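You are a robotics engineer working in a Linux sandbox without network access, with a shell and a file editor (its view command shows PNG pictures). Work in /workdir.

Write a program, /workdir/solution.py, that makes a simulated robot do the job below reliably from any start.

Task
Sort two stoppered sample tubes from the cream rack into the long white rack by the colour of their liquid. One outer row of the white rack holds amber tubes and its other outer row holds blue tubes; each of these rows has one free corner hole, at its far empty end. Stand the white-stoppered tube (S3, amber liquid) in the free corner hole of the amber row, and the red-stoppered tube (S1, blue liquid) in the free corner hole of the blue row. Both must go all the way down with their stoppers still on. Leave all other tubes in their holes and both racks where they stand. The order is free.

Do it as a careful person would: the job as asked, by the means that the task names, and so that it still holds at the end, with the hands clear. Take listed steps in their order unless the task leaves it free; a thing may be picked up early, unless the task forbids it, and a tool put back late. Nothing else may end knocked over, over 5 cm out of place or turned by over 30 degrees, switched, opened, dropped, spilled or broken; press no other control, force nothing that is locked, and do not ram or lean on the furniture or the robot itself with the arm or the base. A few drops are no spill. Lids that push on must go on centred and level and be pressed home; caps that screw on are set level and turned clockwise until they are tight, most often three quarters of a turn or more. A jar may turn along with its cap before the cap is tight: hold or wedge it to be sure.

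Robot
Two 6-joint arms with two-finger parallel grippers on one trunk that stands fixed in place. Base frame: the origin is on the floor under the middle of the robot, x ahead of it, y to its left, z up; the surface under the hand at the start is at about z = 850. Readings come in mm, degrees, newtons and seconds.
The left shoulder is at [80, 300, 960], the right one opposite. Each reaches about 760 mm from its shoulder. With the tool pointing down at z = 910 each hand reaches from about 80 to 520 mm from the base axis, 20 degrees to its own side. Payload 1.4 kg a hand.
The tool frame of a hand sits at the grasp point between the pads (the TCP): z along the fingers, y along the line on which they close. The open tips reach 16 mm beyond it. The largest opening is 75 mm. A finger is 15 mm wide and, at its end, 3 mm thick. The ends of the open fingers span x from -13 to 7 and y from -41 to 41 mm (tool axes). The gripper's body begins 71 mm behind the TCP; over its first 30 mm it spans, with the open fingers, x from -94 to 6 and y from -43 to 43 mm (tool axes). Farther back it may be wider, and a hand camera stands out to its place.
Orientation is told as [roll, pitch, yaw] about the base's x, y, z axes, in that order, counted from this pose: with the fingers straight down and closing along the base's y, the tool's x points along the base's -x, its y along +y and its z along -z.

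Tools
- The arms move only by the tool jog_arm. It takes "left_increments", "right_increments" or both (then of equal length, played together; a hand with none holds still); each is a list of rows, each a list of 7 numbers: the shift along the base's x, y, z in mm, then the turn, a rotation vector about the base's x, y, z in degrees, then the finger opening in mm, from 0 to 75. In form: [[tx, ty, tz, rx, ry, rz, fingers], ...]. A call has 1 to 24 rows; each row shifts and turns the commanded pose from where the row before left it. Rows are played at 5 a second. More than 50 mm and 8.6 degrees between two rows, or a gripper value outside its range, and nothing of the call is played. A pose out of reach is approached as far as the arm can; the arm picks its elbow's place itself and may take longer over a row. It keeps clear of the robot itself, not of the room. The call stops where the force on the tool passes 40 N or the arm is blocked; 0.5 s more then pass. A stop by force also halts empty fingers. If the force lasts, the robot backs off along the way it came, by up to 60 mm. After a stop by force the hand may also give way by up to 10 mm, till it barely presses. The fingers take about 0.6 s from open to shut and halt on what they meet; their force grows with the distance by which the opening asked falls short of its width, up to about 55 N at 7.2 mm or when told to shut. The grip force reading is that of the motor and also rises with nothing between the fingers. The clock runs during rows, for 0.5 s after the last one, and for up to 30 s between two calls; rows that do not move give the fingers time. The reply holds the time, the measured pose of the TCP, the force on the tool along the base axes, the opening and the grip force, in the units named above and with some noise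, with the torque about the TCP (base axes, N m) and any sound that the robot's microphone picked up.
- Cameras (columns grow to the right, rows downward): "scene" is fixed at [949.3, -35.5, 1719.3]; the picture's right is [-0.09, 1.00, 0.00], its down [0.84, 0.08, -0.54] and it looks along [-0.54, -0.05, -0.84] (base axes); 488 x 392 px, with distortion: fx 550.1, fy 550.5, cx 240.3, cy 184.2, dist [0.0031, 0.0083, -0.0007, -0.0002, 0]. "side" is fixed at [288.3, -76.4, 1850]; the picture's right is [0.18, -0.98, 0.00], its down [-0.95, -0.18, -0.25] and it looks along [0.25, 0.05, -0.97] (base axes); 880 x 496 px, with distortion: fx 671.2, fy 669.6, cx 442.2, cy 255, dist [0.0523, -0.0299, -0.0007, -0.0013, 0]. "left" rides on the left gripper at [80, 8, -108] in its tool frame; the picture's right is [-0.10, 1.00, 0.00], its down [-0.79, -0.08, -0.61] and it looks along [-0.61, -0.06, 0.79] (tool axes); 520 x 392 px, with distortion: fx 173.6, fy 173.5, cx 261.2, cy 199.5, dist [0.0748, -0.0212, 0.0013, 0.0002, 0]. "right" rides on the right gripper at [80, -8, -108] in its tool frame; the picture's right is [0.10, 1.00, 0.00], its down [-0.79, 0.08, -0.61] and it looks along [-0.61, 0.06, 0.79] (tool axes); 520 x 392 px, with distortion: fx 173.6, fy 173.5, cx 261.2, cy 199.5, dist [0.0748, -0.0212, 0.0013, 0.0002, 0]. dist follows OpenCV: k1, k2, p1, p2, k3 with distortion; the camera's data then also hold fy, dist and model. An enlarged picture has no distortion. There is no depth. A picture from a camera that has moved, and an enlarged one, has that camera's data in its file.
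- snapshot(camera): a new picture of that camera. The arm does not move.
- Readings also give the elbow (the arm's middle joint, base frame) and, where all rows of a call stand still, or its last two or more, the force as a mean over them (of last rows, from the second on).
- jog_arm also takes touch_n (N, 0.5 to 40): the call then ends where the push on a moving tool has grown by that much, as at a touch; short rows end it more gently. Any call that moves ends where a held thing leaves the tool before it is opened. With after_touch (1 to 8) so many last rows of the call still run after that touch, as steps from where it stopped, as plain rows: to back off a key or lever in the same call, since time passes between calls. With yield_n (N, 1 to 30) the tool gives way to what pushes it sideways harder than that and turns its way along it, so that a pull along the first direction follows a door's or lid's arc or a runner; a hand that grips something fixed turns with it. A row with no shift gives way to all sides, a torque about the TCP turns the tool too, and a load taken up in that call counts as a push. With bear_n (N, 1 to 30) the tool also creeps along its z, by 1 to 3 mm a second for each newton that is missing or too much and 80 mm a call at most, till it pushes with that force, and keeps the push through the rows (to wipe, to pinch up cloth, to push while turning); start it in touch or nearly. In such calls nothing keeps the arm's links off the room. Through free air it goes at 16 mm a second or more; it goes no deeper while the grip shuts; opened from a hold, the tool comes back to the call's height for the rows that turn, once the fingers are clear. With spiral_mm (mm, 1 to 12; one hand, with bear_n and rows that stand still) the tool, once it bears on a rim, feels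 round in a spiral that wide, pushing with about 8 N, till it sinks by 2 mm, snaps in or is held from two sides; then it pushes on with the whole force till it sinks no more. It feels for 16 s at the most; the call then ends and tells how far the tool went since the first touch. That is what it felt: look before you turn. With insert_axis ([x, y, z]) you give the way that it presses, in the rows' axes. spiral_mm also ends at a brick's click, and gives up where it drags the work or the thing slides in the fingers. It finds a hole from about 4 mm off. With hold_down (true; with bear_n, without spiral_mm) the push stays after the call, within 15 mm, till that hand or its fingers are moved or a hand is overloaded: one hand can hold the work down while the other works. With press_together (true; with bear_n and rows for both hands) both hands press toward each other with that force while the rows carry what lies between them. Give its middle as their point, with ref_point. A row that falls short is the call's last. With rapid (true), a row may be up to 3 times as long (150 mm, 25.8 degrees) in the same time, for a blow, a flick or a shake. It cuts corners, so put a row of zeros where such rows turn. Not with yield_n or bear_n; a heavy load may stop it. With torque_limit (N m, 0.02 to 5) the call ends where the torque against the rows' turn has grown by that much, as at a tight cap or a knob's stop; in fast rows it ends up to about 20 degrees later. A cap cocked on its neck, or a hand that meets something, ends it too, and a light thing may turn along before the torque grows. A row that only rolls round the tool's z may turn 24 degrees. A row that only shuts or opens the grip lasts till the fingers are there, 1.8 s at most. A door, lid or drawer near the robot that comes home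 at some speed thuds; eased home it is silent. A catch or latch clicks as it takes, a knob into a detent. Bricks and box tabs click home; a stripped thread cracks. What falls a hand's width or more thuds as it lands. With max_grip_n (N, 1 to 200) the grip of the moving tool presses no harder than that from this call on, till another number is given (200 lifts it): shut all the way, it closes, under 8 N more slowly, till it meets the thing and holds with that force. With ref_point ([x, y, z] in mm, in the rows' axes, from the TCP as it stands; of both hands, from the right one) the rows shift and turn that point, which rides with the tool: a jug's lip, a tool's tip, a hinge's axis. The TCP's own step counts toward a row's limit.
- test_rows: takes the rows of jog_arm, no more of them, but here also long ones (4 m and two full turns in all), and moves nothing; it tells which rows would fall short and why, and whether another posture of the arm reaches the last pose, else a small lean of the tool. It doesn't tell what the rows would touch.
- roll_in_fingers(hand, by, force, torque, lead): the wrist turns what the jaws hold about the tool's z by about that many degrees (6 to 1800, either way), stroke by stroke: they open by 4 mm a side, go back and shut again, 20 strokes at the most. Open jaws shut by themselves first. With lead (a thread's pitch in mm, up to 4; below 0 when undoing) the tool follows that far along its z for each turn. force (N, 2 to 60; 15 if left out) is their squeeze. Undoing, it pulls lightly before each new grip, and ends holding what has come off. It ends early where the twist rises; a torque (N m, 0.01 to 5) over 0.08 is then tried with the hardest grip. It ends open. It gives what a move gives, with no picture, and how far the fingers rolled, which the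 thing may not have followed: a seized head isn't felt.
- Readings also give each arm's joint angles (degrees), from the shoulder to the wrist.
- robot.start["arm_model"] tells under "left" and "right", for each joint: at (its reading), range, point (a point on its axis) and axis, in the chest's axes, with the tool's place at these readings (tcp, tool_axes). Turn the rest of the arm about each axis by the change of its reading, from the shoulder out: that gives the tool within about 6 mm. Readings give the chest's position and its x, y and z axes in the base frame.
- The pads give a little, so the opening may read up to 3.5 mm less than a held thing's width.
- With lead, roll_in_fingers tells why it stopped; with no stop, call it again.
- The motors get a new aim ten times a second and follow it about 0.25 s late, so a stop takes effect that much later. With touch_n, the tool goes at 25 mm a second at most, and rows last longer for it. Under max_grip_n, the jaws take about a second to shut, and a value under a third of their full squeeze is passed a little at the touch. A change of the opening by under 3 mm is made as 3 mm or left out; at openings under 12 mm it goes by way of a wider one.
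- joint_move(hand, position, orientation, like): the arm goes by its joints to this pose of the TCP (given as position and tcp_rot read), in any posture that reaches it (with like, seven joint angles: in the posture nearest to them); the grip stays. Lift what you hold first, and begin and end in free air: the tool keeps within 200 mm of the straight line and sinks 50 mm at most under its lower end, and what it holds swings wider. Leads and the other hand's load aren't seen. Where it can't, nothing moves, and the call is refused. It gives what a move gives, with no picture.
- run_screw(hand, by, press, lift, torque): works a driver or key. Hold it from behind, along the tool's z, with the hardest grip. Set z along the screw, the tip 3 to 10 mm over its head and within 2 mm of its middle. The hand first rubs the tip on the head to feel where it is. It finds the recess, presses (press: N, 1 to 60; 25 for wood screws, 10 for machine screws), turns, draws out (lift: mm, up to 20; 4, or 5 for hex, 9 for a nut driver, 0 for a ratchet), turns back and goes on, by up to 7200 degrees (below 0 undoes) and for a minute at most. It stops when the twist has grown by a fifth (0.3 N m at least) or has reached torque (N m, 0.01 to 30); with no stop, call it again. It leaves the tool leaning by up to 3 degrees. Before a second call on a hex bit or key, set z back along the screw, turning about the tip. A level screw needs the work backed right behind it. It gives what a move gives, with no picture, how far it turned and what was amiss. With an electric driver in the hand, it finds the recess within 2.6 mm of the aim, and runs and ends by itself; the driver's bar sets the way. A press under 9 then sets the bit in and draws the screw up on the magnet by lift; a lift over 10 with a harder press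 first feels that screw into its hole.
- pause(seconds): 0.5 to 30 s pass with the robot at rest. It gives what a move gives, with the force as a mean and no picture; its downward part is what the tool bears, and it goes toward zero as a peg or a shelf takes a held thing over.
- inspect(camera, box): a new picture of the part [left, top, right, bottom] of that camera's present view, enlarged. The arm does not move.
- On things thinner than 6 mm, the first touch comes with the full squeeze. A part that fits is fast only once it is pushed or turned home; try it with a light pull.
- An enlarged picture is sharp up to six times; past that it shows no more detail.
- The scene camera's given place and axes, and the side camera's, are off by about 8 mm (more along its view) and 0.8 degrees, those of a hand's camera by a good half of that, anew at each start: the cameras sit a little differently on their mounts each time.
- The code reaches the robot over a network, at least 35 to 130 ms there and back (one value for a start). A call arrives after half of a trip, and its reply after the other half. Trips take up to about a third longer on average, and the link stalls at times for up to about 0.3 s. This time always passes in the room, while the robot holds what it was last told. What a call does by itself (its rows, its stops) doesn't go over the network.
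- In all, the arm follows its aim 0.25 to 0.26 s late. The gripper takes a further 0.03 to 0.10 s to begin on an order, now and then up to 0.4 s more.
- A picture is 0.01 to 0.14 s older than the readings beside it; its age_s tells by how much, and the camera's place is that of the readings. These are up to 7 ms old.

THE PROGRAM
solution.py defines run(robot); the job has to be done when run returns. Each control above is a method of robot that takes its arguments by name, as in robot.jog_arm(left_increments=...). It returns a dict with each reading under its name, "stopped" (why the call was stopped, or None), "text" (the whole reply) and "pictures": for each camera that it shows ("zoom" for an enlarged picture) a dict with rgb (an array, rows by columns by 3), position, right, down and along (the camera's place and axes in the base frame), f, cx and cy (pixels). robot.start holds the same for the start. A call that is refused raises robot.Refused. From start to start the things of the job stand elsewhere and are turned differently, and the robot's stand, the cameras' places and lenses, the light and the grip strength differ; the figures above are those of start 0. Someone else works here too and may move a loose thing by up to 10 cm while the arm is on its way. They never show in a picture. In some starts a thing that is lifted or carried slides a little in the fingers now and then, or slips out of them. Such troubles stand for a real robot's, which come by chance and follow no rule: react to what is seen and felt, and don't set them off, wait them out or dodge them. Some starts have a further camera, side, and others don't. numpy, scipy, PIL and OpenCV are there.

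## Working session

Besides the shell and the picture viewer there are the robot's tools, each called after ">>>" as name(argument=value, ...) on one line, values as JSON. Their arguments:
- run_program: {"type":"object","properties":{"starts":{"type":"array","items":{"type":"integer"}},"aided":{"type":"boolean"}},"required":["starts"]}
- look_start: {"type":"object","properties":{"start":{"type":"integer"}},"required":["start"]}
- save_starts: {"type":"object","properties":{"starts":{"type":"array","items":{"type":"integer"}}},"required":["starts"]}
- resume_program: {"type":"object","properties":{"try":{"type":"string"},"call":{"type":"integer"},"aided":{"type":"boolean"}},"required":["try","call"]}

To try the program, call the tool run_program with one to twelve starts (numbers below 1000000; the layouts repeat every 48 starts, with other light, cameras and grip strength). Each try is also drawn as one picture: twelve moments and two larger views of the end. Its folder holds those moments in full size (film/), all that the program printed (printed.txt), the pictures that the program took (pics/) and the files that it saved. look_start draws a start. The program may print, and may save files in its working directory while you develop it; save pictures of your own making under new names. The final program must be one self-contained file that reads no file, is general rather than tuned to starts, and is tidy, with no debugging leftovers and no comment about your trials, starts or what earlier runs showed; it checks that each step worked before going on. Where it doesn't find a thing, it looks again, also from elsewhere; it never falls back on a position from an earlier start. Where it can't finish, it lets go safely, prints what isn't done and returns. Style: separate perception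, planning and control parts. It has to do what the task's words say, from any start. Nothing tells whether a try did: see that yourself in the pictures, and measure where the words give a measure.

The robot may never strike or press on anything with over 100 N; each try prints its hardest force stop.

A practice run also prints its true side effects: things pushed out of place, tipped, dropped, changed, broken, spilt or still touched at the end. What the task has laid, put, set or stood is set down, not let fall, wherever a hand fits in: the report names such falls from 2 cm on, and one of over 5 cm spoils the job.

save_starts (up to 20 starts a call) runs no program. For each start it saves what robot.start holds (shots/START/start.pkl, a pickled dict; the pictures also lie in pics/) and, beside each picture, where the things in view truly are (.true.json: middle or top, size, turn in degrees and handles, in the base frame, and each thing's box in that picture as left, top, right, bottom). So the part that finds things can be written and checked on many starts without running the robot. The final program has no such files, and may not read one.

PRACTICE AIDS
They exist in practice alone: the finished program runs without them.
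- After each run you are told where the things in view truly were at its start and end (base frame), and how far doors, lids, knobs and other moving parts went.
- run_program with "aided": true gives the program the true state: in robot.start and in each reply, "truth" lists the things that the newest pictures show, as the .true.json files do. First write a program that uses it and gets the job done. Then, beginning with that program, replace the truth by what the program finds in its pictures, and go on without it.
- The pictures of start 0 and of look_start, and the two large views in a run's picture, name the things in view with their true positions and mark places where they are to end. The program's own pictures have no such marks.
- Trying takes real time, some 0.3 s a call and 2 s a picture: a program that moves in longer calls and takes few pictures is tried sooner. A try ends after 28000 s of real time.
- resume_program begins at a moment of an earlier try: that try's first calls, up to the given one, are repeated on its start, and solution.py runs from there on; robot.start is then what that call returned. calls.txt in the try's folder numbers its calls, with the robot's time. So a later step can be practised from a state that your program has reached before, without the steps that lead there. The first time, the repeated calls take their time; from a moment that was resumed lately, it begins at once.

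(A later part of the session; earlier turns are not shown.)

>>> run_program(starts=[5,27,37,19,20,21,23,24,25,28,33,34])

```text
start 5: the program ran to its end; ended at 540 s after 499 calls; force stops 0; side effects: none; picture: runs/055_start5/film.png
truly, at the start (base frame, mm): sample tube middle [611.0, 104.0, 905.0], turned -90.0 degrees; white rack back row hole 15 top [821.0, -256.0, 887.0], turned -90.0 degrees; sample tube middle [611.0, 156.0, 905.0], turned -90.0 degrees; white rack front row hole 1 top [755.0, -44.0, 887.0], turned -90.0 degrees; vortex mixer speed dial middle [578.0, 498.0, 883.0], turned to 0.0 degrees (shut 0.0, open 140.0); tube stopper middle [611.0, 156.0, 957.0], turned -90.0 degrees; glass test tube middle [636.0, 129.0, 905.0], turned -90.0 degrees; tube stopper middle [611.0, 104.0, 957.0], turned -90.0 degrees; vortex mixer mode dial middle [578.0, 553.0, 883.0], turned to 50.0 degrees (shut 0.0, open 100.0); cream tube rack middle [624.0, 90.0, 881.0], turned -90.0 degrees; glass test tube middle [636.0, 78.0, 905.0], turned -90.0 degrees; blank tube middle [611.0, 26.0, 905.0], turned -90.0 degrees; vortex mixer middle [665.0, 525.0, 893.0], turned -90.0 degrees; vortex mixer cup middle [677.0, 525.0, 951.0], slid to -0.0 (shut 0.0, open 3.0); glass test tube middle [757.0, -256.0, 937.0], turned -90.0 degrees; glass test tube middle [757.0, -241.0, 937.0], turned -90.0 degrees
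truly, at the end (base frame, mm): sample tube middle [820.0, -256.0, 937.0], turned -152.0 degrees; white rack back row hole 15 top [821.0, -256.0, 887.0], turned -90.0 degrees; sample tube middle [755.0, -43.0, 937.0], turned -89.0 degrees; white rack front row hole 1 top [755.0, -44.0, 887.0], turned -90.0 degrees; vortex mixer mode dial middle [578.0, 553.0, 883.0], turned to 50.0 degrees (shut 0.0, open 100.0); vortex mixer speed dial middle [578.0, 498.0, 883.0], turned to 0.0 degrees (shut 0.0, open 140.0); colorimeter power switch middle [579.0, 680.0, 881.0], turned to -9.0 degrees (shut -9.0, open 9.0); vortex mixer cup middle [677.0, 525.0, 951.0], slid to -0.0 (shut 0.0, open 3.0); glass test tube middle [757.0, -256.0, 937.0], turned -90.0 degrees; glass test tube middle [757.0, -241.0, 937.0], turned -90.0 degrees; vortex mixer middle [665.0, 525.0, 893.0], turned -90.0 degrees; glass test tube middle [757.0, -226.0, 937.0], turned -90.0 degrees; glass test tube middle [757.0, -211.0, 937.0], turned -90.0 degrees; glass test tube middle [756.0, -195.0, 937.0], turned -90.0 degrees; tube stopper middle [819.0, -257.0, 989.0], turned -152.0 degrees; glass test tube middle [756.0, -180.0, 937.0], turned -90.0 degrees
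truly, parts that move: vortex mixer speed dial turns from 0 (shut) to 140 (open) degrees: 0 at the start, 0 to 0 on the way, 0 at the end; vortex mixer mode dial turns from 0 (shut) to 100 (open) degrees: 50 at the start, 50 to 50 on the way, 50 at the end; vortex mixer cup slides from 0 (shut) to 3 (open) mm: -0 at the start, -0 to -0 on the way, -0 at the end; colorimeter power switch turns from -9 (shut) to 9 (open) degrees: -9 at the start, -9 to -9 on the way, -9 at the end; colorimeter filter dial turns from 0 (shut) to 110 (open) degrees: 0 at the start, 0 to 0 on the way, 0 at the end
S1 (blue, red stopper) is in its hole
S3 (amber, white stopper) is in its hole

start 27: the program ran to its end; ended at 310 s after 259 calls; force stops 0; side effects: spilled 27 ml or g; tube was pushed out of place; sample is still touched; something was spilt; picture: runs/055_start27/film.png
truly, at the start (base frame, mm): sample tube middle [612.0, 204.0, 905.0], turned -90.0 degrees; white rack back row hole 15 top [822.0, -156.0, 887.0], turned -90.0 degrees; sample tube middle [612.0, 256.0, 905.0], turned -90.0 degrees; white rack front row hole 1 top [756.0, 56.0, 887.0], turned -90.0 degrees; tube stopper middle [612.0, 256.0, 957.0], turned -90.0 degrees; tube stopper middle [612.0, 204.0, 957.0], turned -90.0 degrees; glass test tube middle [637.0, 229.0, 905.0], turned -90.0 degrees; cream tube rack middle [625.0, 190.0, 881.0], turned -90.0 degrees; glass test tube middle [637.0, 178.0, 905.0], turned -90.0 degrees; blank tube middle [612.0, 126.0, 905.0], turned -90.0 degrees; vortex mixer speed dial middle [578.0, 598.0, 883.0], turned to 0.0 degrees (shut 0.0, open 140.0); controller power switch middle [637.0, -594.0, 913.0], turned to -9.0 degrees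 (shut -9.0, open 9.0); glass test tube middle [758.0, -156.0, 937.0], turned -90.0 degrees; lab beaker middle [780.0, 390.0, 897.0], turned -70.0 degrees; glass test tube middle [758.0, -141.0, 937.0], turned -90.0 degrees; vortex mixer mode dial middle [578.0, 653.0, 883.0], turned to 50.0 degrees (shut 0.0, open 100.0)
truly, at the end (base frame, mm): sample tube middle [492.0, -224.0, 1079.0], turned -116.0 degrees; white rack back row hole 15 top [822.0, -156.0, 887.0], turned -90.0 degrees; sample tube middle [756.0, 57.0, 937.0], turned -75.0 degrees; white rack front row hole 1 top [757.0, 56.0, 887.0], turned -90.0 degrees; tube stopper middle [529.0, -219.0, 1115.0], turned -116.0 degrees; glass test tube middle [636.0, 230.0, 905.0], turned -90.0 degrees; glass test tube middle [636.0, 178.0, 905.0], turned -90.0 degrees; blank tube middle [612.0, 126.0, 905.0], turned -90.0 degrees; cream tube rack middle [624.0, 190.0, 881.0], turned -90.0 degrees; tube stopper middle [756.0, 58.0, 989.0], turned -75.0 degrees; glass test tube middle [756.0, -157.0, 937.0], turned -144.0 degrees; glass test tube middle [757.0, -146.0, 937.0], turned -108.0 degrees; glass test tube middle [757.0, -130.0, 937.0], turned -72.0 degrees; glass test tube middle [757.0, -113.0, 937.0], turned -90.0 degrees; glass test tube middle [756.0, -96.0, 937.0], turned -83.0 degrees; glass test tube middle [756.0, -78.0, 937.0], turned -108.0 degrees
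truly, parts that move: vortex mixer speed dial turns from 0 (shut) to 140 (open) degrees: 0 at the start, 0 to 0 on the way, 0 at the end; controller power switch turns from -9 (shut) to 9 (open) degrees: -9 at the start, -9 to -9 on the way, -9 at the end; vortex mixer mode dial turns from 0 (shut) to 100 (open) degrees: 50 at the start, 50 to 50 on the way, 50 at the end; vortex mixer cup slides from 0 (shut) to 3 (open) mm: -0 at the start, -0 to -0 on the way, -0 at the end; colorimeter filter dial turns from 0 (shut) to 110 (open) degrees: 0 at the start, 0 to 0 on the way, 0 at the end; controller test button slides from 0 (shut) to 2 (open) mm: -0 at the start, -0 to -0 on the way, -0 at the end
: raise SystemError('blow-up?')
                                    ^^^^^^^^^^^^^^^^^^^^^^^^^^^^^
SystemError: blow-up?

start 37: the program ran to its end; ended at 554 s after 522 calls; force stops 0; side effects: none; picture: runs/055_start37/film.png
truly, at the start (base frame, mm): sample tube middle [608.0, 204.0, 905.0], turned -90.0 degrees; white rack back row hole 15 top [818.0, -156.0, 887.0], turned -90.0 degrees; sample tube middle [608.0, 256.0, 905.0], turned -90.0 degrees; white rack front row hole 1 top [752.0, 56.0, 887.0], turned -90.0 degrees; tube stopper middle [608.0, 256.0, 957.0], turned -90.0 degrees; tube stopper middle [608.0, 204.0, 957.0], turned -90.0 degrees; glass test tube middle [633.0, 229.0, 905.0], turned -90.0 degrees; cream tube rack middle [621.0, 190.0, 881.0], turned -90.0 degrees; glass test tube middle [633.0, 178.0, 905.0], turned -90.0 degrees; blank tube middle [608.0, 126.0, 905.0], turned -90.0 degrees; vortex mixer speed dial middle [578.0, 598.0, 883.0], turned to 0.0 degrees (shut 0.0, open 140.0); controller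 power switch middle [637.0, -594.0, 913.0], turned to -9.0 degrees (shut -9.0, open 9.0); glass test tube middle [754.0, -156.0, 937.0], turned -90.0 degrees; glass test tube middle [754.0, -141.0, 937.0], turned -90.0 degrees; vortex mixer mode dial middle [578.0, 653.0, 883.0], turned to 50.0 degrees (shut 0.0, open 100.0); lab beaker middle [780.0, 390.0, 897.0], turned -70.0 degrees
truly, at the end (base frame, mm): sample tube middle [817.0, -156.0, 937.0], turned -141.0 degrees; white rack back row hole 15 top [818.0, -156.0, 887.0], turned -90.0 degrees; sample tube middle [753.0, 57.0, 937.0], turned -76.0 degrees; white rack front row hole 1 top [752.0, 56.0, 887.0], turned -90.0 degrees; vortex mixer speed dial middle [578.0, 598.0, 883.0], turned to 0.0 degrees (shut 0.0, open 140.0); vortex mixer mode dial middle [578.0, 653.0, 883.0], turned to 50.0 degrees (shut 0.0, open 100.0); controller power switch middle [637.0, -594.0, 913.0], turned to -9.0 degrees (shut -9.0, open 9.0); vortex mixer cup middle [677.0, 625.0, 951.0], slid to -0.0 (shut 0.0, open 3.0); vortex mixer middle [665.0, 625.0, 893.0], turned -90.0 degrees; colorimeter filter dial middle [614.0, 784.0, 921.0], turned to 0.0 degrees (shut 0.0, open 110.0); colorimeter power switch middle [579.0, 780.0, 881.0], turned to -9.0 degrees (shut -9.0, open 9.0); controller test button middle [635.0, -659.0, 909.0], slid to -0.0 (shut 0.0, open 2.0); glass test tube middle [754.0, -156.0, 937.0], turned -90.0 degrees; glass test tube middle [754.0, -141.0, 937.0], turned -90.0 degrees; colorimeter read button middle [610.0, 839.0, 912.0], slid to -0.0 (shut 0.0, open 2.0); glass test tube middle [754.0, -126.0, 937.0], turned -90.0 degrees
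truly, parts that move: vortex mixer speed dial turns from 0 (shut) to 140 (open) degrees: 0 at the start, 0 to 0 on the way, 0 at the end; controller power switch turns from -9 (shut) to 9 (open) degrees: -9 at the start, -9 to -9 on the way, -9 at the end; vortex mixer mode dial turns from 0 (shut) to 100 (open) degrees: 50 at the start, 50 to 50 on the way, 50 at the end; vortex mixer cup slides from 0 (shut) to 3 (open) mm: -0 at the start, -0 to -0 on the way, -0 at the end; colorimeter filter dial turns from 0 (shut) to 110 (open) degrees: 0 at the start, 0 to 0 on the way, 0 at the end; colorimeter power switch turns from -9 (shut) to 9 (open) degrees: -9 at the start, -9 to -9 on the way, -9 at the end; controller test button slides from 0 (shut) to 2 (open) mm: -0 at the start, -0 to -0 on the way, -0 at the end; colorimeter read button slides from 0 (shut) to 2 (open) mm: -0 at the start, -0 to -0 on the way, -0 at the end
the tube isn't made out at its hole
S1 (blue, red stopper) is in its hole
S3 (amber, white stopper) is in its hole

start 19: the program ran to its end; ended at 344 s after 354 calls; force stops 0; side effects: none; picture: runs/055_start19/film.png
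truly, at the start (base frame, mm): sample tube middle [454.0, 204.0, 905.0], turned -90.0 degrees; white rack back row hole 15 top [664.0, -156.0, 887.0], turned -90.0 degrees; sample tube middle [454.0, 256.0, 905.0], turned -90.0 degrees; white rack front row hole 1 top [598.0, 56.0, 887.0], turned -90.0 degrees; tube stopper middle [454.0, 256.0, 957.0], turned -90.0 degrees; glass test tube middle [479.0, 229.0, 905.0], turned -90.0 degrees; tube stopper middle [454.0, 204.0, 957.0], turned -90.0 degrees; cream tube rack middle [467.0, 190.0, 881.0], turned -90.0 degrees; glass test tube middle [479.0, 178.0, 905.0], turned -90.0 degrees; blank tube middle [454.0, 126.0, 905.0], turned -90.0 degrees; glass test tube middle [600.0, -156.0, 937.0], turned -90.0 degrees; glass test tube middle [600.0, -141.0, 937.0], turned -90.0 degrees; glass test tube middle [600.0, -126.0, 937.0], turned -90.0 degrees; glass test tube middle [600.0, -111.0, 937.0], turned -90.0 degrees; glass test tube middle [599.0, -95.0, 937.0], turned -90.0 degrees; glass test tube middle [599.0, -80.0, 937.0], turned -90.0 degrees
truly, at the end (base frame, mm): sample tube middle [663.0, -156.0, 937.0], turned -119.0 degrees; white rack back row hole 15 top [664.0, -156.0, 887.0], turned -90.0 degrees; sample tube middle [599.0, 57.0, 937.0], turned -83.0 degrees; white rack front row hole 1 top [598.0, 56.0, 887.0], turned -90.0 degrees; glass test tube middle [600.0, -156.0, 937.0], turned -90.0 degrees; tube stopper middle [663.0, -155.0, 989.0], turned -120.0 degrees; glass test tube middle [600.0, -141.0, 937.0], turned -90.0 degrees; glass test tube middle [600.0, -126.0, 937.0], turned -90.0 degrees; glass test tube middle [600.0, -111.0, 937.0], turned -90.0 degrees; glass test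 tube middle [599.0, -95.0, 937.0], turned -90.0 degrees; glass test tube middle [599.0, -80.0, 937.0], turned -90.0 degrees; vortex mixer speed dial middle [678.0, 598.0, 883.0], turned to 0.0 degrees (shut 0.0, open 140.0); glass test tube middle [599.0, -65.0, 937.0], turned -90.0 degrees; vortex mixer mode dial middle [678.0, 653.0, 883.0], turned to 50.0 degrees (shut 0.0, open 100.0); controller power switch middle [737.0, -594.0, 913.0], turned to -9.0 degrees (shut -9.0, open 9.0); glass test tube middle [477.0, 229.0, 905.0], turned -89.0 degrees
truly, parts that move: vortex mixer speed dial turns from 0 (shut) to 140 (open) degrees: 0 at the start, 0 to 0 on the way, 0 at the end; vortex mixer mode dial turns from 0 (shut) to 100 (open) degrees: 50 at the start, 50 to 50 on the way, 50 at the end; controller power switch turns from -9 (shut) to 9 (open) degrees: -9 at the start, -9 to -9 on the way, -9 at the end
S1 (blue, red stopper) is in its hole
S3 (amber, white stopper) is in its hole

start 20: the program ran to its end; ended at 332 s after 325 calls; force stops 0; side effects: none; picture: runs/055_start20/film.png
truly, at the start (base frame, mm): sample tube middle [437.0, 136.0, 905.0], turned -90.0 degrees; white rack back row hole 15 top [647.0, -225.0, 887.0], turned -90.0 degrees; sample tube middle [437.0, 188.0, 905.0], turned -90.0 degrees; white rack front row hole 1 top [581.0, -13.0, 887.0], turned -90.0 degrees; tube stopper middle [437.0, 188.0, 957.0], turned -90.0 degrees; glass test tube middle [462.0, 161.0, 905.0], turned -90.0 degrees; tube stopper middle [437.0, 136.0, 957.0], turned -90.0 degrees; cream tube rack middle [450.0, 122.0, 881.0], turned -90.0 degrees; glass test tube middle [462.0, 110.0, 905.0], turned -90.0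 degrees; glass test tube middle [583.0, -225.0, 937.0], turned -90.0 degrees; glass test tube middle [583.0, -210.0, 937.0], turned -90.0 degrees; glass test tube middle [583.0, -195.0, 937.0], turned -90.0 degrees; glass test tube middle [583.0, -180.0, 937.0], turned -90.0 degrees; glass test tube middle [582.0, -164.0, 937.0], turned -90.0 degrees; blank tube middle [437.0, 58.0, 905.0], turned -90.0 degrees; glass test tube middle [582.0, -149.0, 937.0], turned -90.0 degrees
truly, at the end (base frame, mm): sample tube middle [647.0, -225.0, 937.0], turned -149.0 degrees; white rack back row hole 15 top [647.0, -225.0, 887.0], turned -90.0 degrees; sample tube middle [582.0, -12.0, 937.0], turned -128.0 degrees; white rack front row hole 1 top [581.0, -13.0, 887.0], turned -90.0 degrees; tube stopper middle [648.0, -224.0, 989.0], turned -149.0 degrees; glass test tube middle [583.0, -225.0, 937.0], turned -90.0 degrees; glass test tube middle [583.0, -210.0, 937.0], turned -90.0 degrees; glass test tube middle [583.0, -195.0, 937.0], turned -90.0 degrees; vortex mixer speed dial middle [578.0, 598.0, 883.0], turned to 0.0 degrees (shut 0.0, open 140.0); glass test tube middle [583.0, -180.0, 937.0], turned -90.0 degrees; vortex mixer mode dial middle [578.0, 653.0, 883.0], turned to 50.0 degrees (shut 0.0, open 100.0); glass test tube middle [582.0, -164.0, 937.0], turned -90.0 degrees; glass test tube middle [582.0, -149.0, 937.0], turned -90.0 degrees; glass test tube middle [582.0, -134.0, 937.0], turned -90.0 degrees; vortex mixer cup middle [677.0, 625.0, 951.0], slid to -0.0 (shut 0.0, open 3.0); controller power switch middle [637.0, -594.0, 913.0], turned to -9.0 degrees (shut -9.0, open 9.0)
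truly, parts that move: vortex mixer speed dial turns from 0 (shut) to 140 (open) degrees: 0 at the start, 0 to 0 on the way, 0 at the end; vortex mixer mode dial turns from 0 (shut) to 100 (open) degrees: 50 at the start, 50 to 50 on the way, 50 at the end; vortex mixer cup slides from 0 (shut) to 3 (open) mm: -0 at the start, -0 to -0 on the way, -0 at the end; controller power switch turns from -9 (shut) to 9 (open) degrees: -9 at the start, -9 to -9 on the way, -9 at the end
S1 (blue, red stopper) is in its hole
S3 (amber, white stopper) is in its hole

start 21: the program ran to its end; ended at 375 s after 374 calls; force stops 0; side effects: none; picture: runs/055_start21/film.png
truly, at the start (base frame, mm): sample tube middle [395.0, 204.0, 905.0], turned -90.0 degrees; white rack back row hole 15 top [604.0, -156.0, 887.0], turned -90.0 degrees; sample tube middle [395.0, 256.0, 905.0], turned -90.0 degrees; white rack front row hole 1 top [538.0, 56.0, 887.0], turned -90.0 degrees; glass test tube middle [420.0, 229.0, 905.0], turned -90.0 degrees; tube stopper middle [395.0, 256.0, 957.0], turned -90.0 degrees; cream tube rack middle [408.0, 190.0, 881.0], turned -90.0 degrees; glass test tube middle [420.0, 178.0, 905.0], turned -90.0 degrees; tube stopper middle [395.0, 204.0, 957.0], turned -90.0 degrees; glass test tube middle [540.0, -156.0, 937.0], turned -90.0 degrees; blank tube middle [395.0, 126.0, 905.0], turned -90.0 degrees; glass test tube middle [540.0, -141.0, 937.0], turned -90.0 degrees; glass test tube middle [540.0, -126.0, 937.0], turned -90.0 degrees; glass test tube middle [540.0, -111.0, 937.0], turned -90.0 degrees; glass test tube middle [539.0, -95.0, 937.0], turned -90.0 degrees; glass test tube middle [539.0, -80.0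, 937.0], turned -90.0 degrees
truly, at the end (base frame, mm): sample tube middle [603.0, -157.0, 937.0], turned -121.0 degrees; white rack back row hole 15 top [604.0, -156.0, 887.0], turned -90.0 degrees; sample tube middle [537.0, 56.0, 937.0], turned -91.0 degrees; white rack front row hole 1 top [538.0, 56.0, 887.0], turned -90.0 degrees; tube stopper middle [602.0, -157.0, 989.0], turned -121.0 degrees; glass test tube middle [540.0, -156.0, 937.0], turned -90.0 degrees; glass test tube middle [540.0, -141.0, 937.0], turned -90.0 degrees; glass test tube middle [540.0, -126.0, 937.0], turned -90.0 degrees; glass test tube middle [540.0, -111.0, 937.0], turned -90.0 degrees; vortex mixer speed dial middle [628.0, 598.0, 883.0], turned to 0.0 degrees (shut 0.0, open 140.0); glass test tube middle [539.0, -95.0, 937.0], turned -90.0 degrees; vortex mixer mode dial middle [628.0, 653.0, 883.0], turned to 50.0 degrees (shut 0.0, open 100.0); glass test tube middle [539.0, -80.0, 937.0], turned -90.0 degrees; glass test tube middle [539.0, -65.0, 937.0], turned -90.0 degrees; controller power switch middle [687.0, -594.0, 913.0], turned to -9.0 degrees (shut -9.0, open 9.0); vortex mixer cup middle [727.0, 625.0, 951.0], slid to -0.0 (shut 0.0, open 3.0)
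truly, parts that move: controller power switch turns from -9 (shut) to 9 (open) degrees: -9 at the start, -9 to -9 on the way, -9 at the end; vortex mixer cup slides from 0 (shut) to 3 (open) mm: -0 at the start, -0 to -0 on the way, -0 at the end; vortex mixer speed dial turns from 0 (shut) to 140 (open) degrees: 0 at the start, 0 to 0 on the way, 0 at the end; vortex mixer mode dial turns from 0 (shut) to 100 (open) degrees: 50 at the start, 50 to 50 on the way, 50 at the end
S1 (blue, red stopper) is in its hole
S3 (amber, white stopper) is in its hole

start 23: the program ran to its end; ended at 371 s after 365 calls; force stops 0; side effects: none; picture: runs/055_start23/film.png
truly, at the start (base frame, mm): sample tube middle [432.0, 254.0, 905.0], turned -90.0 degrees; white rack back row hole 15 top [642.0, -106.0, 887.0], turned -90.0 degrees; sample tube middle [432.0, 306.0, 905.0], turned -90.0 degrees; white rack front row hole 1 top [576.0, 106.0, 887.0], turned -90.0 degrees; tube stopper middle [432.0, 306.0, 957.0], turned -90.0 degrees; cream tube rack middle [445.0, 240.0, 881.0], turned -90.0 degrees; glass test tube middle [457.0, 279.0, 905.0], turned -90.0 degrees; tube stopper middle [432.0, 254.0, 957.0], turned -90.0 degrees; glass test tube middle [457.0, 228.0, 905.0], turned -90.0 degrees; blank tube middle [432.0, 176.0, 905.0], turned -90.0 degrees; glass test tube middle [578.0, -106.0, 937.0], turned -90.0 degrees; glass test tube middle [578.0, -91.0, 937.0], turned -90.0 degrees; glass test tube middle [578.0, -76.0, 937.0], turned -90.0 degrees; glass test tube middle [578.0, -61.0, 937.0], turned -90.0 degrees; glass test tube middle [577.0, -45.0, 937.0], turned -90.0 degrees; glass test tube middle [577.0, -30.0,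 937.0], turned -90.0 degrees
truly, at the end (base frame, mm): sample tube middle [641.0, -106.0, 937.0], turned -121.0 degrees; white rack back row hole 15 top [642.0, -106.0, 887.0], turned -90.0 degrees; sample tube middle [576.0, 106.0, 937.0], turned -95.0 degrees; white rack front row hole 1 top [576.0, 106.0, 887.0], turned -90.0 degrees; tube stopper middle [641.0, -105.0, 989.0], turned -121.0 degrees; glass test tube middle [578.0, -106.0, 937.0], turned -90.0 degrees; controller power switch middle [687.0, -544.0, 913.0], turned to -9.0 degrees (shut -9.0, open 9.0); glass test tube middle [578.0, -91.0, 937.0], turned -90.0 degrees; glass test tube middle [578.0, -76.0, 937.0], turned -90.0 degrees; vortex mixer speed dial middle [628.0, 648.0, 883.0], turned to 0.0 degrees (shut 0.0, open 140.0); glass test tube middle [578.0, -61.0, 937.0], turned -90.0 degrees; vortex mixer mode dial middle [628.0, 703.0, 883.0], turned to 50.0 degrees (shut 0.0, open 100.0); controller test button middle [685.0, -609.0, 909.0], slid to -0.0 (shut 0.0, open 2.0); glass test tube middle [455.0, 280.0, 905.0], turned -90.0 degrees; glass test tube middle [577.0, -45.0, 937.0], turned -90.0 degrees; glass test tube middle [577.0, -30.0, 937.0], turned -90.0 degrees
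truly, parts that move: controller power switch turns from -9 (shut) to 9 (open) degrees: -9 at the start, -9 to -9 on the way, -9 at the end; vortex mixer speed dial turns from 0 (shut) to 140 (open) degrees: 0 at the start, 0 to 0 on the way, 0 at the end; vortex mixer mode dial turns from 0 (shut) to 100 (open) degrees: 50 at the start, 50 to 50 on the way, 50 at the end; controller test button slides from 0 (shut) to 2 (open) mm: -0 at the start, -0 to -0 on the way, -0 at the end; vortex mixer cup slides from 0 (shut) to 3 (open) mm: -0 at the start, -0 to -0 on the way, -0 at the end
S1 (blue, red stopper) is in its hole
S3 (amber, white stopper) is in its hole

start 24: the program ran to its end; ended at 333 s after 348 calls; force stops 0; side effects: none; picture: runs/055_start24/film.png
truly, at the start (base frame, mm): sample tube middle [437.0, 133.0, 905.0], turned -90.0 degrees; white rack back row hole 15 top [647.0, -227.0, 887.0], turned -90.0 degrees; sample tube middle [437.0, 185.0, 905.0], turned -90.0 degrees; white rack front row hole 1 top [581.0, -15.0, 887.0], turned -90.0 degrees; tube stopper middle [437.0, 185.0, 957.0], turned -90.0 degrees; glass test tube middle [462.0, 158.0, 905.0], turned -90.0 degrees; tube stopper middle [437.0, 133.0, 957.0], turned -90.0 degrees; cream tube rack middle [450.0, 119.0, 881.0], turned -90.0 degrees; glass test tube middle [462.0, 107.0, 905.0], turned -90.0 degrees; glass test tube middle [583.0, -227.0, 937.0], turned -90.0 degrees; glass test tube middle [583.0, -212.0, 937.0], turned -90.0 degrees; glass test tube middle [583.0, -197.0, 937.0], turned -90.0 degrees; glass test tube middle [583.0, -182.0, 937.0], turned -90.0 degrees; glass test tube middle [582.0, -166.0, 937.0], turned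 -90.0 degrees; glass test tube middle [582.0, -151.0, 937.0], turned -90.0 degrees; blank tube middle [437.0, 55.0, 905.0], turned -90.0 degrees
truly, at the end (base frame, mm): sample tube middle [647.0, -227.0, 937.0], turned -135.0 degrees; white rack back row hole 15 top [647.0, -227.0, 887.0], turned -90.0 degrees; sample tube middle [582.0, -15.0, 937.0], turned -126.0 degrees; white rack front row hole 1 top [581.0, -15.0, 887.0], turned -90.0 degrees; tube stopper middle [647.0, -226.0, 989.0], turned -135.0 degrees; glass test tube middle [583.0, -227.0, 937.0], turned -90.0 degrees; glass test tube middle [583.0, -212.0, 937.0], turned -90.0 degrees; glass test tube middle [583.0, -197.0, 937.0], turned -90.0 degrees; glass test tube middle [583.0, -182.0, 937.0], turned -90.0 degrees; glass test tube middle [582.0, -166.0, 937.0], turned -90.0 degrees; glass test tube middle [582.0, -151.0, 937.0], turned -90.0 degrees; glass test tube middle [582.0, -136.0, 937.0], turned -90.0 degrees; vortex mixer speed dial middle [578.0, 598.0, 883.0], turned to 0.0 degrees (shut 0.0, open 140.0); vortex mixer mode dial middle [578.0, 653.0, 883.0], turned to 50.0 degrees (shut 0.0, open 100.0); controller power switch middle [637.0, -594.0, 913.0], turned to -9.0 degrees (shut -9.0, open 9.0); glass test tube middle [647.0, -120.0, 937.0], turned -90.0 degrees
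truly, parts that move: vortex mixer speed dial turns from 0 (shut) to 140 (open) degrees: 0 at the start, 0 to 0 on the way, 0 at the end; vortex mixer mode dial turns from 0 (shut) to 100 (open) degrees: 50 at the start, 50 to 50 on the way, 50 at the end; controller power switch turns from -9 (shut) to 9 (open) degrees: -9 at the start, -9 to -9 on the way, -9 at the end; vortex mixer cup slides from 0 (shut) to 3 (open) mm: -0 at the start, -0 to -0 on the way, -0 at the end
S1 (blue, red stopper) is in its hole
S3 (amber, white stopper) is in its hole

start 25: the program ran to its end; ended at 324 s after 326 calls; force stops 0; side effects: none; picture: runs/055_start25/film.png
truly, at the start (base frame, mm): sample tube middle [475.0, 154.0, 905.0], turned -90.0 degrees; white rack back row hole 15 top [685.0, -206.0, 887.0], turned -90.0 degrees; sample tube middle [475.0, 206.0, 905.0], turned -90.0 degrees; white rack front row hole 1 top [619.0, 6.0, 887.0], turned -90.0 degrees; tube stopper middle [475.0, 206.0, 957.0], turned -90.0 degrees; glass test tube middle [500.0, 179.0, 905.0], turned -90.0 degrees; tube stopper middle [475.0, 154.0, 957.0], turned -90.0 degrees; cream tube rack middle [488.0, 140.0, 881.0], turned -90.0 degrees; glass test tube middle [500.0, 128.0, 905.0], turned -90.0 degrees; blank tube middle [475.0, 76.0, 905.0], turned -90.0 degrees; glass test tube middle [621.0, -206.0, 937.0], turned -90.0 degrees; glass test tube middle [621.0, -191.0, 937.0], turned -90.0 degrees; glass test tube middle [621.0, -176.0, 937.0], turned -90.0 degrees; glass test tube middle [621.0, -161.0, 937.0], turned -90.0 degrees; glass test tube middle [620.0, -145.0, 937.0], turned -90.0 degrees; glass test tube middle [620.0, -130.0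, 937.0], turned -90.0 degrees
truly, at the end (base frame, mm): sample tube middle [684.0, -206.0, 937.0], turned -125.0 degrees; white rack back row hole 15 top [685.0, -206.0, 887.0], turned -90.0 degrees; sample tube middle [620.0, 7.0, 937.0], turned -131.0 degrees; white rack front row hole 1 top [619.0, 6.0, 887.0], turned -90.0 degrees; glass test tube middle [621.0, -206.0, 937.0], turned -90.0 degrees; tube stopper middle [683.0, -206.0, 989.0], turned -125.0 degrees; glass test tube middle [621.0, -191.0, 937.0], turned -90.0 degrees; vortex mixer speed dial middle [578.0, 548.0, 883.0], turned to 0.0 degrees (shut 0.0, open 140.0); vortex mixer mode dial middle [578.0, 603.0, 883.0], turned to 50.0 degrees (shut 0.0, open 100.0); glass test tube middle [621.0, -176.0, 937.0], turned -90.0 degrees; glass test tube middle [621.0, -161.0, 937.0], turned -90.0 degrees; glass test tube middle [620.0, -145.0, 937.0], turned -90.0 degrees; vortex mixer cup middle [677.0, 575.0, 951.0], slid to -0.0 (shut 0.0, open 3.0); glass test tube middle [620.0, -130.0, 937.0], turned -90.0 degrees; colorimeter filter dial middle [614.0, 734.0, 921.0], turned to 0.0 degrees (shut 0.0, open 110.0); colorimeter power switch middle [579.0, 730.0, 881.0], turned to -9.0 degrees (shut -9.0, open 9.0)
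truly, parts that move: vortex mixer speed dial turns from 0 (shut) to 140 (open) degrees: 0 at the start, 0 to 0 on the way, 0 at the end; vortex mixer mode dial turns from 0 (shut) to 100 (open) degrees: 50 at the start, 50 to 50 on the way, 50 at the end; vortex mixer cup slides from 0 (shut) to 3 (open) mm: -0 at the start, -0 to -0 on the way, -0 at the end; colorimeter filter dial turns from 0 (shut) to 110 (open) degrees: 0 at the start, 0 to 0 on the way, 0 at the end; colorimeter power switch turns from -9 (shut) to 9 (open) degrees: -9 at the start, -9 to -9 on the way, -9 at the end
S1 (blue, red stopper) is in its hole
S3 (amber, white stopper) is in its hole

start 28: the program ran to its end; ended at 391 s after 394 calls; force stops 0; side effects: none; picture: runs/055_start28/film.png
truly, at the start (base frame, mm): sample tube middle [437.0, 140.0, 905.0], turned -90.0 degrees; white rack back row hole 15 top [647.0, -221.0, 887.0], turned -90.0 degrees; sample tube middle [437.0, 192.0, 905.0], turned -90.0 degrees; white rack front row hole 1 top [581.0, -9.0, 887.0], turned -90.0 degrees; tube stopper middle [437.0, 192.0, 957.0], turned -90.0 degrees; glass test tube middle [462.0, 165.0, 905.0], turned -90.0 degrees; tube stopper middle [437.0, 140.0, 957.0], turned -90.0 degrees; cream tube rack middle [450.0, 126.0, 881.0], turned -90.0 degrees; glass test tube middle [462.0, 114.0, 905.0], turned -90.0 degrees; glass test tube middle [583.0, -221.0, 937.0], turned -90.0 degrees; glass test tube middle [583.0, -206.0, 937.0], turned -90.0 degrees; glass test tube middle [583.0, -191.0, 937.0], turned -90.0 degrees; glass test tube middle [583.0, -176.0, 937.0], turned -90.0 degrees; glass test tube middle [582.0, -160.0, 937.0], turned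 -90.0 degrees; blank tube middle [437.0, 62.0, 905.0], turned -90.0 degrees; glass test tube middle [582.0, -145.0, 937.0], turned -90.0 degrees
truly, at the end (base frame, mm): sample tube middle [646.0, -221.0, 937.0], turned -124.0 degrees; white rack back row hole 15 top [647.0, -221.0, 887.0], turned -90.0 degrees; sample tube middle [581.0, -9.0, 937.0], turned -80.0 degrees; white rack front row hole 1 top [581.0, -9.0, 887.0], turned -90.0 degrees; tube stopper middle [646.0, -220.0, 989.0], turned -124.0 degrees; glass test tube middle [583.0, -221.0, 937.0], turned -90.0 degrees; glass test tube middle [583.0, -206.0, 937.0], turned -90.0 degrees; glass test tube middle [583.0, -191.0, 937.0], turned -90.0 degrees; glass test tube middle [583.0, -176.0, 937.0], turned -90.0 degrees; glass test tube middle [582.0, -160.0, 937.0], turned -90.0 degrees; glass test tube middle [582.0, -145.0, 937.0], turned -90.0 degrees; vortex mixer mode dial middle [578.0, 553.0, 883.0], turned to 50.0 degrees (shut 0.0, open 100.0); glass test tube middle [582.0, -130.0, 937.0], turned -90.0 degrees; vortex mixer speed dial middle [578.0, 498.0, 883.0], turned to 0.0 degrees (shut 0.0, open 140.0); colorimeter filter dial middle [614.0, 684.0, 921.0], turned to 0.0 degrees (shut 0.0, open 110.0); colorimeter power switch middle [579.0, 680.0, 881.0], turned to -9.0 degrees (shut -9.0, open 9.0)
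truly, parts that move: vortex mixer mode dial turns from 0 (shut) to 100 (open) degrees: 50 at the start, 50 to 50 on the way, 50 at the end; vortex mixer speed dial turns from 0 (shut) to 140 (open) degrees: 0 at the start, 0 to 0 on the way, 0 at the end; colorimeter filter dial turns from 0 (shut) to 110 (open) degrees: 0 at the start, 0 to 0 on the way, 0 at the end; colorimeter power switch turns from -9 (shut) to 9 (open) degrees: -9 at the start, -9 to -9 on the way, -9 at the end; vortex mixer cup slides from 0 (shut) to 3 (open) mm: -0 at the start, -0 to -0 on the way, -0 at the end
S1 (blue, red stopper) is in its hole
S3 (amber, white stopper) is in its hole

start 33: the program ran to its end; ended at 320 s after 323 calls; force stops 0; side effects: none; picture: runs/055_start33/film.png
truly, at the start (base frame, mm): sample tube middle [374.0, 204.0, 905.0], turned -90.0 degrees; white rack back row hole 15 top [584.0, -156.0, 887.0], turned -90.0 degrees; sample tube middle [374.0, 256.0, 905.0], turned -90.0 degrees; white rack front row hole 1 top [518.0, 56.0, 887.0], turned -90.0 degrees; glass test tube middle [399.0, 229.0, 905.0], turned -90.0 degrees; tube stopper middle [374.0, 256.0, 957.0], turned -90.0 degrees; cream tube rack middle [387.0, 190.0, 881.0], turned -90.0 degrees; glass test tube middle [399.0, 178.0, 905.0], turned -90.0 degrees; tube stopper middle [374.0, 204.0, 957.0], turned -90.0 degrees; glass test tube middle [520.0, -156.0, 937.0], turned -90.0 degrees; glass test tube middle [520.0, -141.0, 937.0], turned -90.0 degrees; blank tube middle [374.0, 126.0, 905.0], turned -90.0 degrees; glass test tube middle [520.0, -126.0, 937.0], turned -90.0 degrees; glass test tube middle [520.0, -111.0, 937.0], turned -90.0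 degrees; glass test tube middle [519.0, -95.0, 937.0], turned -90.0 degrees; glass test tube middle [519.0, -80.0, 937.0], turned -90.0 degrees
truly, at the end (base frame, mm): sample tube middle [583.0, -157.0, 937.0], turned -118.0 degrees; white rack back row hole 15 top [584.0, -156.0, 887.0], turned -90.0 degrees; sample tube middle [519.0, 56.0, 937.0], turned -89.0 degrees; white rack front row hole 1 top [518.0, 56.0, 887.0], turned -90.0 degrees; tube stopper middle [583.0, -157.0, 989.0], turned -119.0 degrees; glass test tube middle [520.0, -156.0, 937.0], turned -90.0 degrees; glass test tube middle [520.0, -141.0, 937.0], turned -90.0 degrees; glass test tube middle [520.0, -126.0, 937.0], turned -90.0 degrees; glass test tube middle [520.0, -111.0, 937.0], turned -90.0 degrees; vortex mixer speed dial middle [578.0, 598.0, 883.0], turned to 0.0 degrees (shut 0.0, open 140.0); glass test tube middle [519.0, -95.0, 937.0], turned -90.0 degrees; vortex mixer mode dial middle [578.0, 653.0, 883.0], turned to 50.0 degrees (shut 0.0, open 100.0); controller power switch middle [637.0, -594.0, 913.0], turned to -9.0 degrees (shut -9.0, open 9.0); glass test tube middle [519.0, -80.0, 937.0], turned -90.0 degrees; glass test tube middle [519.0, -65.0, 937.0], turned -90.0 degrees; vortex mixer cup middle [677.0, 625.0, 951.0], slid to -0.0 (shut 0.0, open 3.0)
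truly, parts that move: vortex mixer speed dial turns from 0 (shut) to 140 (open) degrees: 0 at the start, 0 to 0 on the way, 0 at the end; vortex mixer mode dial turns from 0 (shut) to 100 (open) degrees: 50 at the start, 50 to 50 on the way, 50 at the end; controller power switch turns from -9 (shut) to 9 (open) degrees: -9 at the start, -9 to -9 on the way, -9 at the end; vortex mixer cup slides from 0 (shut) to 3 (open) mm: -0 at the start, -0 to -0 on the way, -0 at the end
S1 (blue, red stopper) is in its hole
S3 (amber, white stopper) is in its hole

start 34: the program ran to its end; ended at 355 s after 358 calls; force stops 0; side effects: none; picture: runs/055_start34/film.png
truly, at the start (base frame, mm): sample tube middle [437.0, 159.0, 905.0], turned -90.0 degrees; white rack back row hole 15 top [647.0, -201.0, 887.0], turned -90.0 degrees; sample tube middle [437.0, 211.0, 905.0], turned -90.0 degrees; white rack front row hole 1 top [581.0, 11.0, 887.0], turned -90.0 degrees; tube stopper middle [437.0, 211.0, 957.0], turned -90.0 degrees; glass test tube middle [462.0, 184.0, 905.0], turned -90.0 degrees; tube stopper middle [437.0, 159.0, 957.0], turned -90.0 degrees; cream tube rack middle [450.0, 145.0, 881.0], turned -90.0 degrees; glass test tube middle [462.0, 133.0, 905.0], turned -90.0 degrees; vortex mixer speed dial middle [578.0, 398.0, 883.0], turned to 0.0 degrees (shut 0.0, open 140.0); glass test tube middle [583.0, -201.0, 937.0], turned -90.0 degrees; blank tube middle [437.0, 81.0, 905.0], turned -90.0 degrees; glass test tube middle [583.0, -186.0, 937.0], turned -90.0 degrees; glass test tube middle [583.0, -171.0, 937.0], turned -90.0 degrees; vortex mixer mode dial middle [578.0, 453.0, 883.0], turned to 50.0 degrees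 (shut 0.0, open 100.0); glass test tube middle [583.0, -156.0, 937.0], turned -90.0 degrees
truly, at the end (base frame, mm): sample tube middle [647.0, -201.0, 937.0], turned -123.0 degrees; white rack back row hole 15 top [647.0, -201.0, 887.0], turned -90.0 degrees; sample tube middle [581.0, 12.0, 937.0], turned -78.0 degrees; white rack front row hole 1 top [581.0, 11.0, 887.0], turned -90.0 degrees; tube stopper middle [648.0, -200.0, 989.0], turned -123.0 degrees; glass test tube middle [583.0, -201.0, 937.0], turned -90.0 degrees; glass test tube middle [583.0, -186.0, 937.0], turned -90.0 degrees; glass test tube middle [583.0, -171.0, 937.0], turned -90.0 degrees; glass test tube middle [583.0, -156.0, 937.0], turned -90.0 degrees; glass test tube middle [583.0, -140.0, 937.0], turned -90.0 degrees; colorimeter filter dial middle [614.0, 584.0, 921.0], turned to 0.0 degrees (shut 0.0, open 110.0); colorimeter power switch middle [579.0, 580.0, 881.0], turned to -9.0 degrees (shut -9.0, open 9.0); colorimeter read button middle [610.0, 639.0, 912.0], slid to -0.0 (shut 0.0, open 2.0); glass test tube middle [582.0, -125.0, 937.0], turned -90.0 degrees; colorimeter zero button middle [610.0, 677.0, 912.0], slid to -0.0 (shut 0.0, open 2.0); glass test tube middle [582.0, -110.0, 937.0], turned -90.0 degrees
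truly, parts that move: vortex mixer speed dial turns from 0 (shut) to 140 (open) degrees: 0 at the start, 0 to 0 on the way, 0 at the end; vortex mixer mode dial turns from 0 (shut) to 100 (open) degrees: 50 at the start, 50 to 50 on the way, 50 at the end; vortex mixer cup slides from 0 (shut) to 3 (open) mm: -0 at the start, -0 to -0 on the way, -0 at the end; colorimeter filter dial turns from 0 (shut) to 110 (open) degrees: 0 at the start, 0 to 0 on the way, 0 at the end; colorimeter power switch turns from -9 (shut) to 9 (open) degrees: -9 at the start, -9 to -9 on the way, -9 at the end; colorimeter read button slides from 0 (shut) to 2 (open) mm: -0 at the start, -0 to -0 on the way, -0 at the end; colorimeter zero button slides from 0 (shut) to 2 (open) mm: -0 at the start, -0 to -0 on the way, -0 at the end
S1 (blue, red stopper) is in its hole
S3 (amber, white stopper) is in its hole
```

```bash
cd /workdir; grep -v "  tube" runs/055_start27/log.txt | awk -F'[][]' '$2>=185' | cut -c1-210 | head -50; for s in 5 37; do echo == $s; grep -A14 FORCE runs/055_start$s/log.txt | grep -v "  tube" | cut -c1-200; done; grep -n TROUBLE runs/055_*/log.txt | cut -c1-200
```

```text
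[185] SLOW 28.75056004524231
[188] M -4.8 g dz -6.4 z -35.2 off [0.2 0.5] g [0.2 0.3] tip [-0. 0.4] aim [0. 0.] in [-8. 0.7 79.8] sp 22 [72. 79.] [68 81]
[192] M -2.2 g dz -3.0 z -38.3 off [0.4 0.5] g [0.6 0.2] tip [0.1 0.3] aim [0. 0.] in [-7.9 0.6 79.8] sp 21 [74. 79.] [64 81]
[196] M -2.2 g dz -2.0 z -40.6 off [0.6 -0.3] g [0.6 -0.3] tip [0.4 -0.6] aim [0. 0.] in [-8.1 0.6 79.7] sp 22 [76. 70.] [62 81]
[200] M -2.2 g dz -1.9 z -42.8 off [0.4 0.2] g [0.4 0.1] tip [0.3 -0.1] aim [0. 0.] in [-8.2 0.5 79.7] sp 23 [76. 76.] [65 80]
[200] << descend True
[204] M -6.0 g dz -4.5 z -47.0 off [0.6 0.1] g [0.4 0.1] tip [0.5 -0.2] aim [0. 0.] in [-8.1 0.5 79.8] sp 24 [85. 68.] [67 80]
[208] M -4.5 g dz -5.6 z -52.8 off [-0.5 0.2] g [-0.7 0.2] tip [-0.6 -0.2] aim [0. 0.] in [-7.3 0.3 80.5] sp 26 [72. 61.] [68 80]
[208] << descend True
[209] << let_go None
[210] SLOW 40.25038290023804
[212] r white [0.81] grip pt [-246.6 -214.2 240.3] pitch 64.8 lead [2.2 -2.3 -5.8] w 75.0 spare 35 
[212] << place None
[215] l white [0.49, 0.86] grip pt [-206. -0.9 176.3] pitch 43.8 lead [2.9 0. -5.4] w 26.3 spare 23 place [786.1 -47. 849.2] tilt [1.3 -0.4 0.]
[216] standing (array([-0. , 0.1, 0.6]), array([-0. , 0.7]))
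[216] plan left inf (64, 0)
[216] plan right 180 (80, 0)
[221] r cream [0.76, 0.86] grip pt [-196.1 218.2 131.3] pitch 40.6 lead [1.1 2. -5.4] w 75.0 spare 18 place [627.3 186.2 857.6] tilt [-1. 1.7 0.]
[221] plan right 157 (80, 0)
[221] >> pick
[223] r cream [0.57, 0.87] grip pt [-59.7 -9.3 148.] pitch 65.9 lead [2. 0. -7.6] w 44.0 spare 22 
[225] r cream [0.83] grip pt [1. -6.9 126.3] pitch 79.9 lead [-1.4 2.8 -7.9] w 44.0 spare 18 
[227] r cream [0.85] grip pt [1.4 0. 126.] pitch 80.1 lead [-1.4 0.6 9.2] w 44.0 spare 19 
[229] r cream [0.83] grip pt [0.4 0.2 110.1] pitch 80.3 lead [1. -1.1 -12.9] w 29.1 spare 24 
[231] r cream [0.82] grip pt [-0.9 0.7 91.7] pitch 79.9 lead [1.1 -1.7 -11.1] w 29.1 spare 28 
[233] r cream [0.87] grip pt [0.2 0.2 82.] pitch 80.1 lead [1.4 -2. -11.5] w 29.1 spare 28 
[235] r cream [0.86] grip pt [0.3 0.3 77.8] pitch 80.1 lead [1. -2.3 -11.5] w 29.1 spare 29 
[237] r cream [0.84] grip pt [0.1 0.4 76.4] pitch 80.2 lead [0.9 -2. -12.2] w 29.1 spare 29 
[238] GRIP 11.5 7.5
[239] << pick None
[241] C 11.0 g dz 6.4 z -48.7 off [-0.9 0.2] g [-0.6 0.6] tip [-1. 0.1] aim [0 0] in [-9.1 -8.1 84.1] sp 27 [42.] [37]
[243] C 11.0 g dz 8.1 z -40.4 off [0.8 -1.6] g [1.1 -1.1] tip [0.7 -1.6] aim [0 0] in [-9.1 -8.1 84.1] sp 26 [42.] [31]
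[245] C 11.0 g dz 11.1 z -29.1 off [-1. 0.7] g [-0.8 1.1] tip [-1. 0.7] aim [0 0] in [-9.1 -8.1 84.1] sp 24 [42.] [31]
[247] C 11.0 g dz 10.6 z -18.6 off [0. -0.1] g [0.1 -0.1] tip [0. -0.1] aim [0 0] in [-9.1 -8.1 84.1] sp 23 [42.] [32]
[249] C 11.0 g dz 13.8 z -4.8 off [0.1 0.8] g [-0. 0.6] tip [0.1 0.8] aim [0 0] in [-9.1 -8.1 84.1] sp 20 [42.] [25]
[251] C 11.0 g dz 10.8 z 4.9 off [0.7 -0.1] g [0.6 -0.3] tip [0.7 -0.1] aim [0 0] in [-9.1 -8.1 84.1] sp 17 [42.] [81]
[251] << draw_out None
[251] >> place
[255] r white [0.31, 0.73] tip [-364.7 -71.7 91.7] lean [40.2 5.9] lead [1.4 -0.4 -4.4] w 11.5 spare 19 place [796.5 -65.7 853.2] tilt [0.7 1.6 0.]
[258] held 82.1 [-9.4 -9.2 83.4] z 1116 11.5 7.2
[259] SLOW 41.44153165817261
[259]  File "solution.py", line 1274, in __init__
 reply = self.robot.jog_arm(**{self.side + "_increments": rows[first:first + 24]}, **options)
[259] real 2045
== 5
[485] FORCE lean 3.4
[491] standing (array([-0.1, -0. , 0.5]), array([-0.5, -0.4]))
[491] << let_go None
[492] << place None
[495] r white [0.49, 1.02] grip pt [-239.1 1.9 182.8] pitch 44.0 lead [3. -0.1 -5.3] w 25.7 spare 18 place [790.6 -157.5 843.6] tilt [-1. -2.4 0.]
[496] standing (array([-0. , -0. , 0.7]), array([-0.2, -0.3]))
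[499] real 1123
== 37
[502] FORCE lean 0.9
[508] standing (array([-0. , -0. , 0.1]), array([-0.1, -0.1]))
[508] << let_go None
[509] << place None
[512] r white [0.51, 0.78] grip pt [-244.3 10.2 181.8] pitch 44.6 lead [2.1 -1. -8.] w 26.4 spare 29 place [786.1 -57.2 855.5] tilt [-3.4 0.6 0.]
[513] standing (array([-0. , 0.1, 0.5]), array([-0.4, 0.7]))
[517] l cream [0.84, 0.91] grip pt [-345. 267.7 142.3] pitch 42.9 lead [1.4 -0.1 -6.6] w 26.4 spare 57 place [619.8 193.9 845.4] tilt [0.1 -1.3 0.]
[520] l cream [0.85, 0.91] grip pt [-321.1 324. 131.5] pitch 43.4 lead [0.1 -1. -1.3] w 26.4 spare 62 place [619.8 194.2 845.1] tilt [0.1 -1.7 0.]
[520] glass [0.7, -0.03, 0.37, 0.11, 0.12, 0.06, 0.08, -0.03, 0.76, -0.08, 0.76, 0.02]
[520] glass [0.36, 0.02, 0.19, 0.15, 0.18, 0.09, -0.16, 0.11, 0.72, -0.02, 0.7, -0.07]
runs/055_start21/log.txt:158:[257] TROUBLE the right camera doesn't see the white rack where it should be [0.47, 0.48, 0.24, 0.33, 0.38]
runs/055_start21/log.txt:162:[266] TROUBLE the right camera doesn't see the white rack where it should be [0.48, 0.48, 0.32, 0.48, 0.48]
runs/055_start21/log.txt:166:[275] TROUBLE the right camera doesn't see the white rack where it should be [0.59, 0.59, 0.5, 0.58, 0.58]
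runs/055_start23/log.txt:153:[245] TROUBLE the right camera doesn't see the white rack where it should be [0.57, 0.57, 0.45, 0.58, 0.58]
runs/055_start23/log.txt:157:[254] TROUBLE the right camera doesn't see the white rack where it should be [0.42, 0.24, 0.24, 0.47, 0.47]
runs/055_start24/log.txt:140:[220] TROUBLE the right camera doesn't see the white rack where it should be [0.55, 0.55, 0.29, 0.55, 0.55]
runs/055_start24/log.txt:144:[229] TROUBLE the right camera doesn't see the white rack where it should be [0.57, 0.56, 0.36, 0.57, 0.57]
runs/055_start25/log.txt:131:[203] TROUBLE the right camera doesn't see the white rack where it should be [0.5, 0.5, 0.25, 0.46, 0.49]
runs/055_start25/log.txt:135:[212] TROUBLE the right camera doesn't see the white rack where it should be [0.45, 0.53, 0.28, 0.23, 0.45]
runs/055_start25/log.txt:139:[221] TROUBLE the right camera doesn't see the white rack where it should be [0.49, 0.22, 0.24, 0.25, 0.27]
runs/055_start28/log.txt:147:[230] TROUBLE the right camera doesn't see the white rack where it should be [0.6, 0.6, 0.36, 0.53, 0.53]
runs/055_start28/log.txt:151:[239] TROUBLE the right camera doesn't see the white rack where it should be [0.49, 0.49, 0.17, 0.24, 0.31]
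runs/055_start37/log.txt:87:[123] TROUBLE the left camera doesn't see the white rack where it should be [0.43, 0.43, 0.18, 0.11, 0.15]
runs/055_start37/log.txt:92:[134] TROUBLE the left camera doesn't see the white rack where it should be [0.52, 0.52, 0.36, 0.53, 0.53]
runs/055_start37/log.txt:225:[338] TROUBLE the right camera doesn't see the white rack where it should be [0.0, 0.0, 0.09, 0.12, 0.24]
runs/055_start37/log.txt:229:[347] TROUBLE the right camera doesn't see the white rack where it should be [0.0, 0.0, 0.17, 0.03, 0.47]
runs/055_start37/log.txt:239:[360] TROUBLE the tube isn't made out at its hole None
runs/055_start37/log.txt:255:[385] TROUBLE the right camera doesn't see the white rack where it should be [0.2, 0.18, 0.28, 0.27, 0.23]
runs/055_start37/log.txt:259:[394] TROUBLE the right camera doesn't see the white rack where it should be [0.0, 0.0, 0.64, 0.0, 0.0]
runs/055_start37/log.txt:263:[403] TROUBLE the right camera doesn't see the white rack where it should be [0.31, 0.47, 0.67, 0.0, 0.0]
runs/055_start5/log.txt:80:[118] TROUBLE the right camera doesn't see the white rack where it should be [0.18, 0.15, 0.11]
runs/055_start5/log.txt:84:[127] TROUBLE the right camera doesn't see the white rack where it should be [0.44, 0.35, 0.2, 0.11, 0.11]
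runs/055_start5/log.txt:226:[346] TROUBLE the right camera doesn't see the white rack where it should be [0.27, 0.3, 0.2]
runs/055_start5/log.txt:230:[355] TROUBLE the right camera doesn't see the white rack where it should be [0.21, 0.36, 0.33, 0.41, 0.39]
runs/055_start5/log.txt:234:[364] TROUBLE the right camera doesn't see the white rack where it should be [0.33, 0.34, 0.35, 0.44, 0.32]
```

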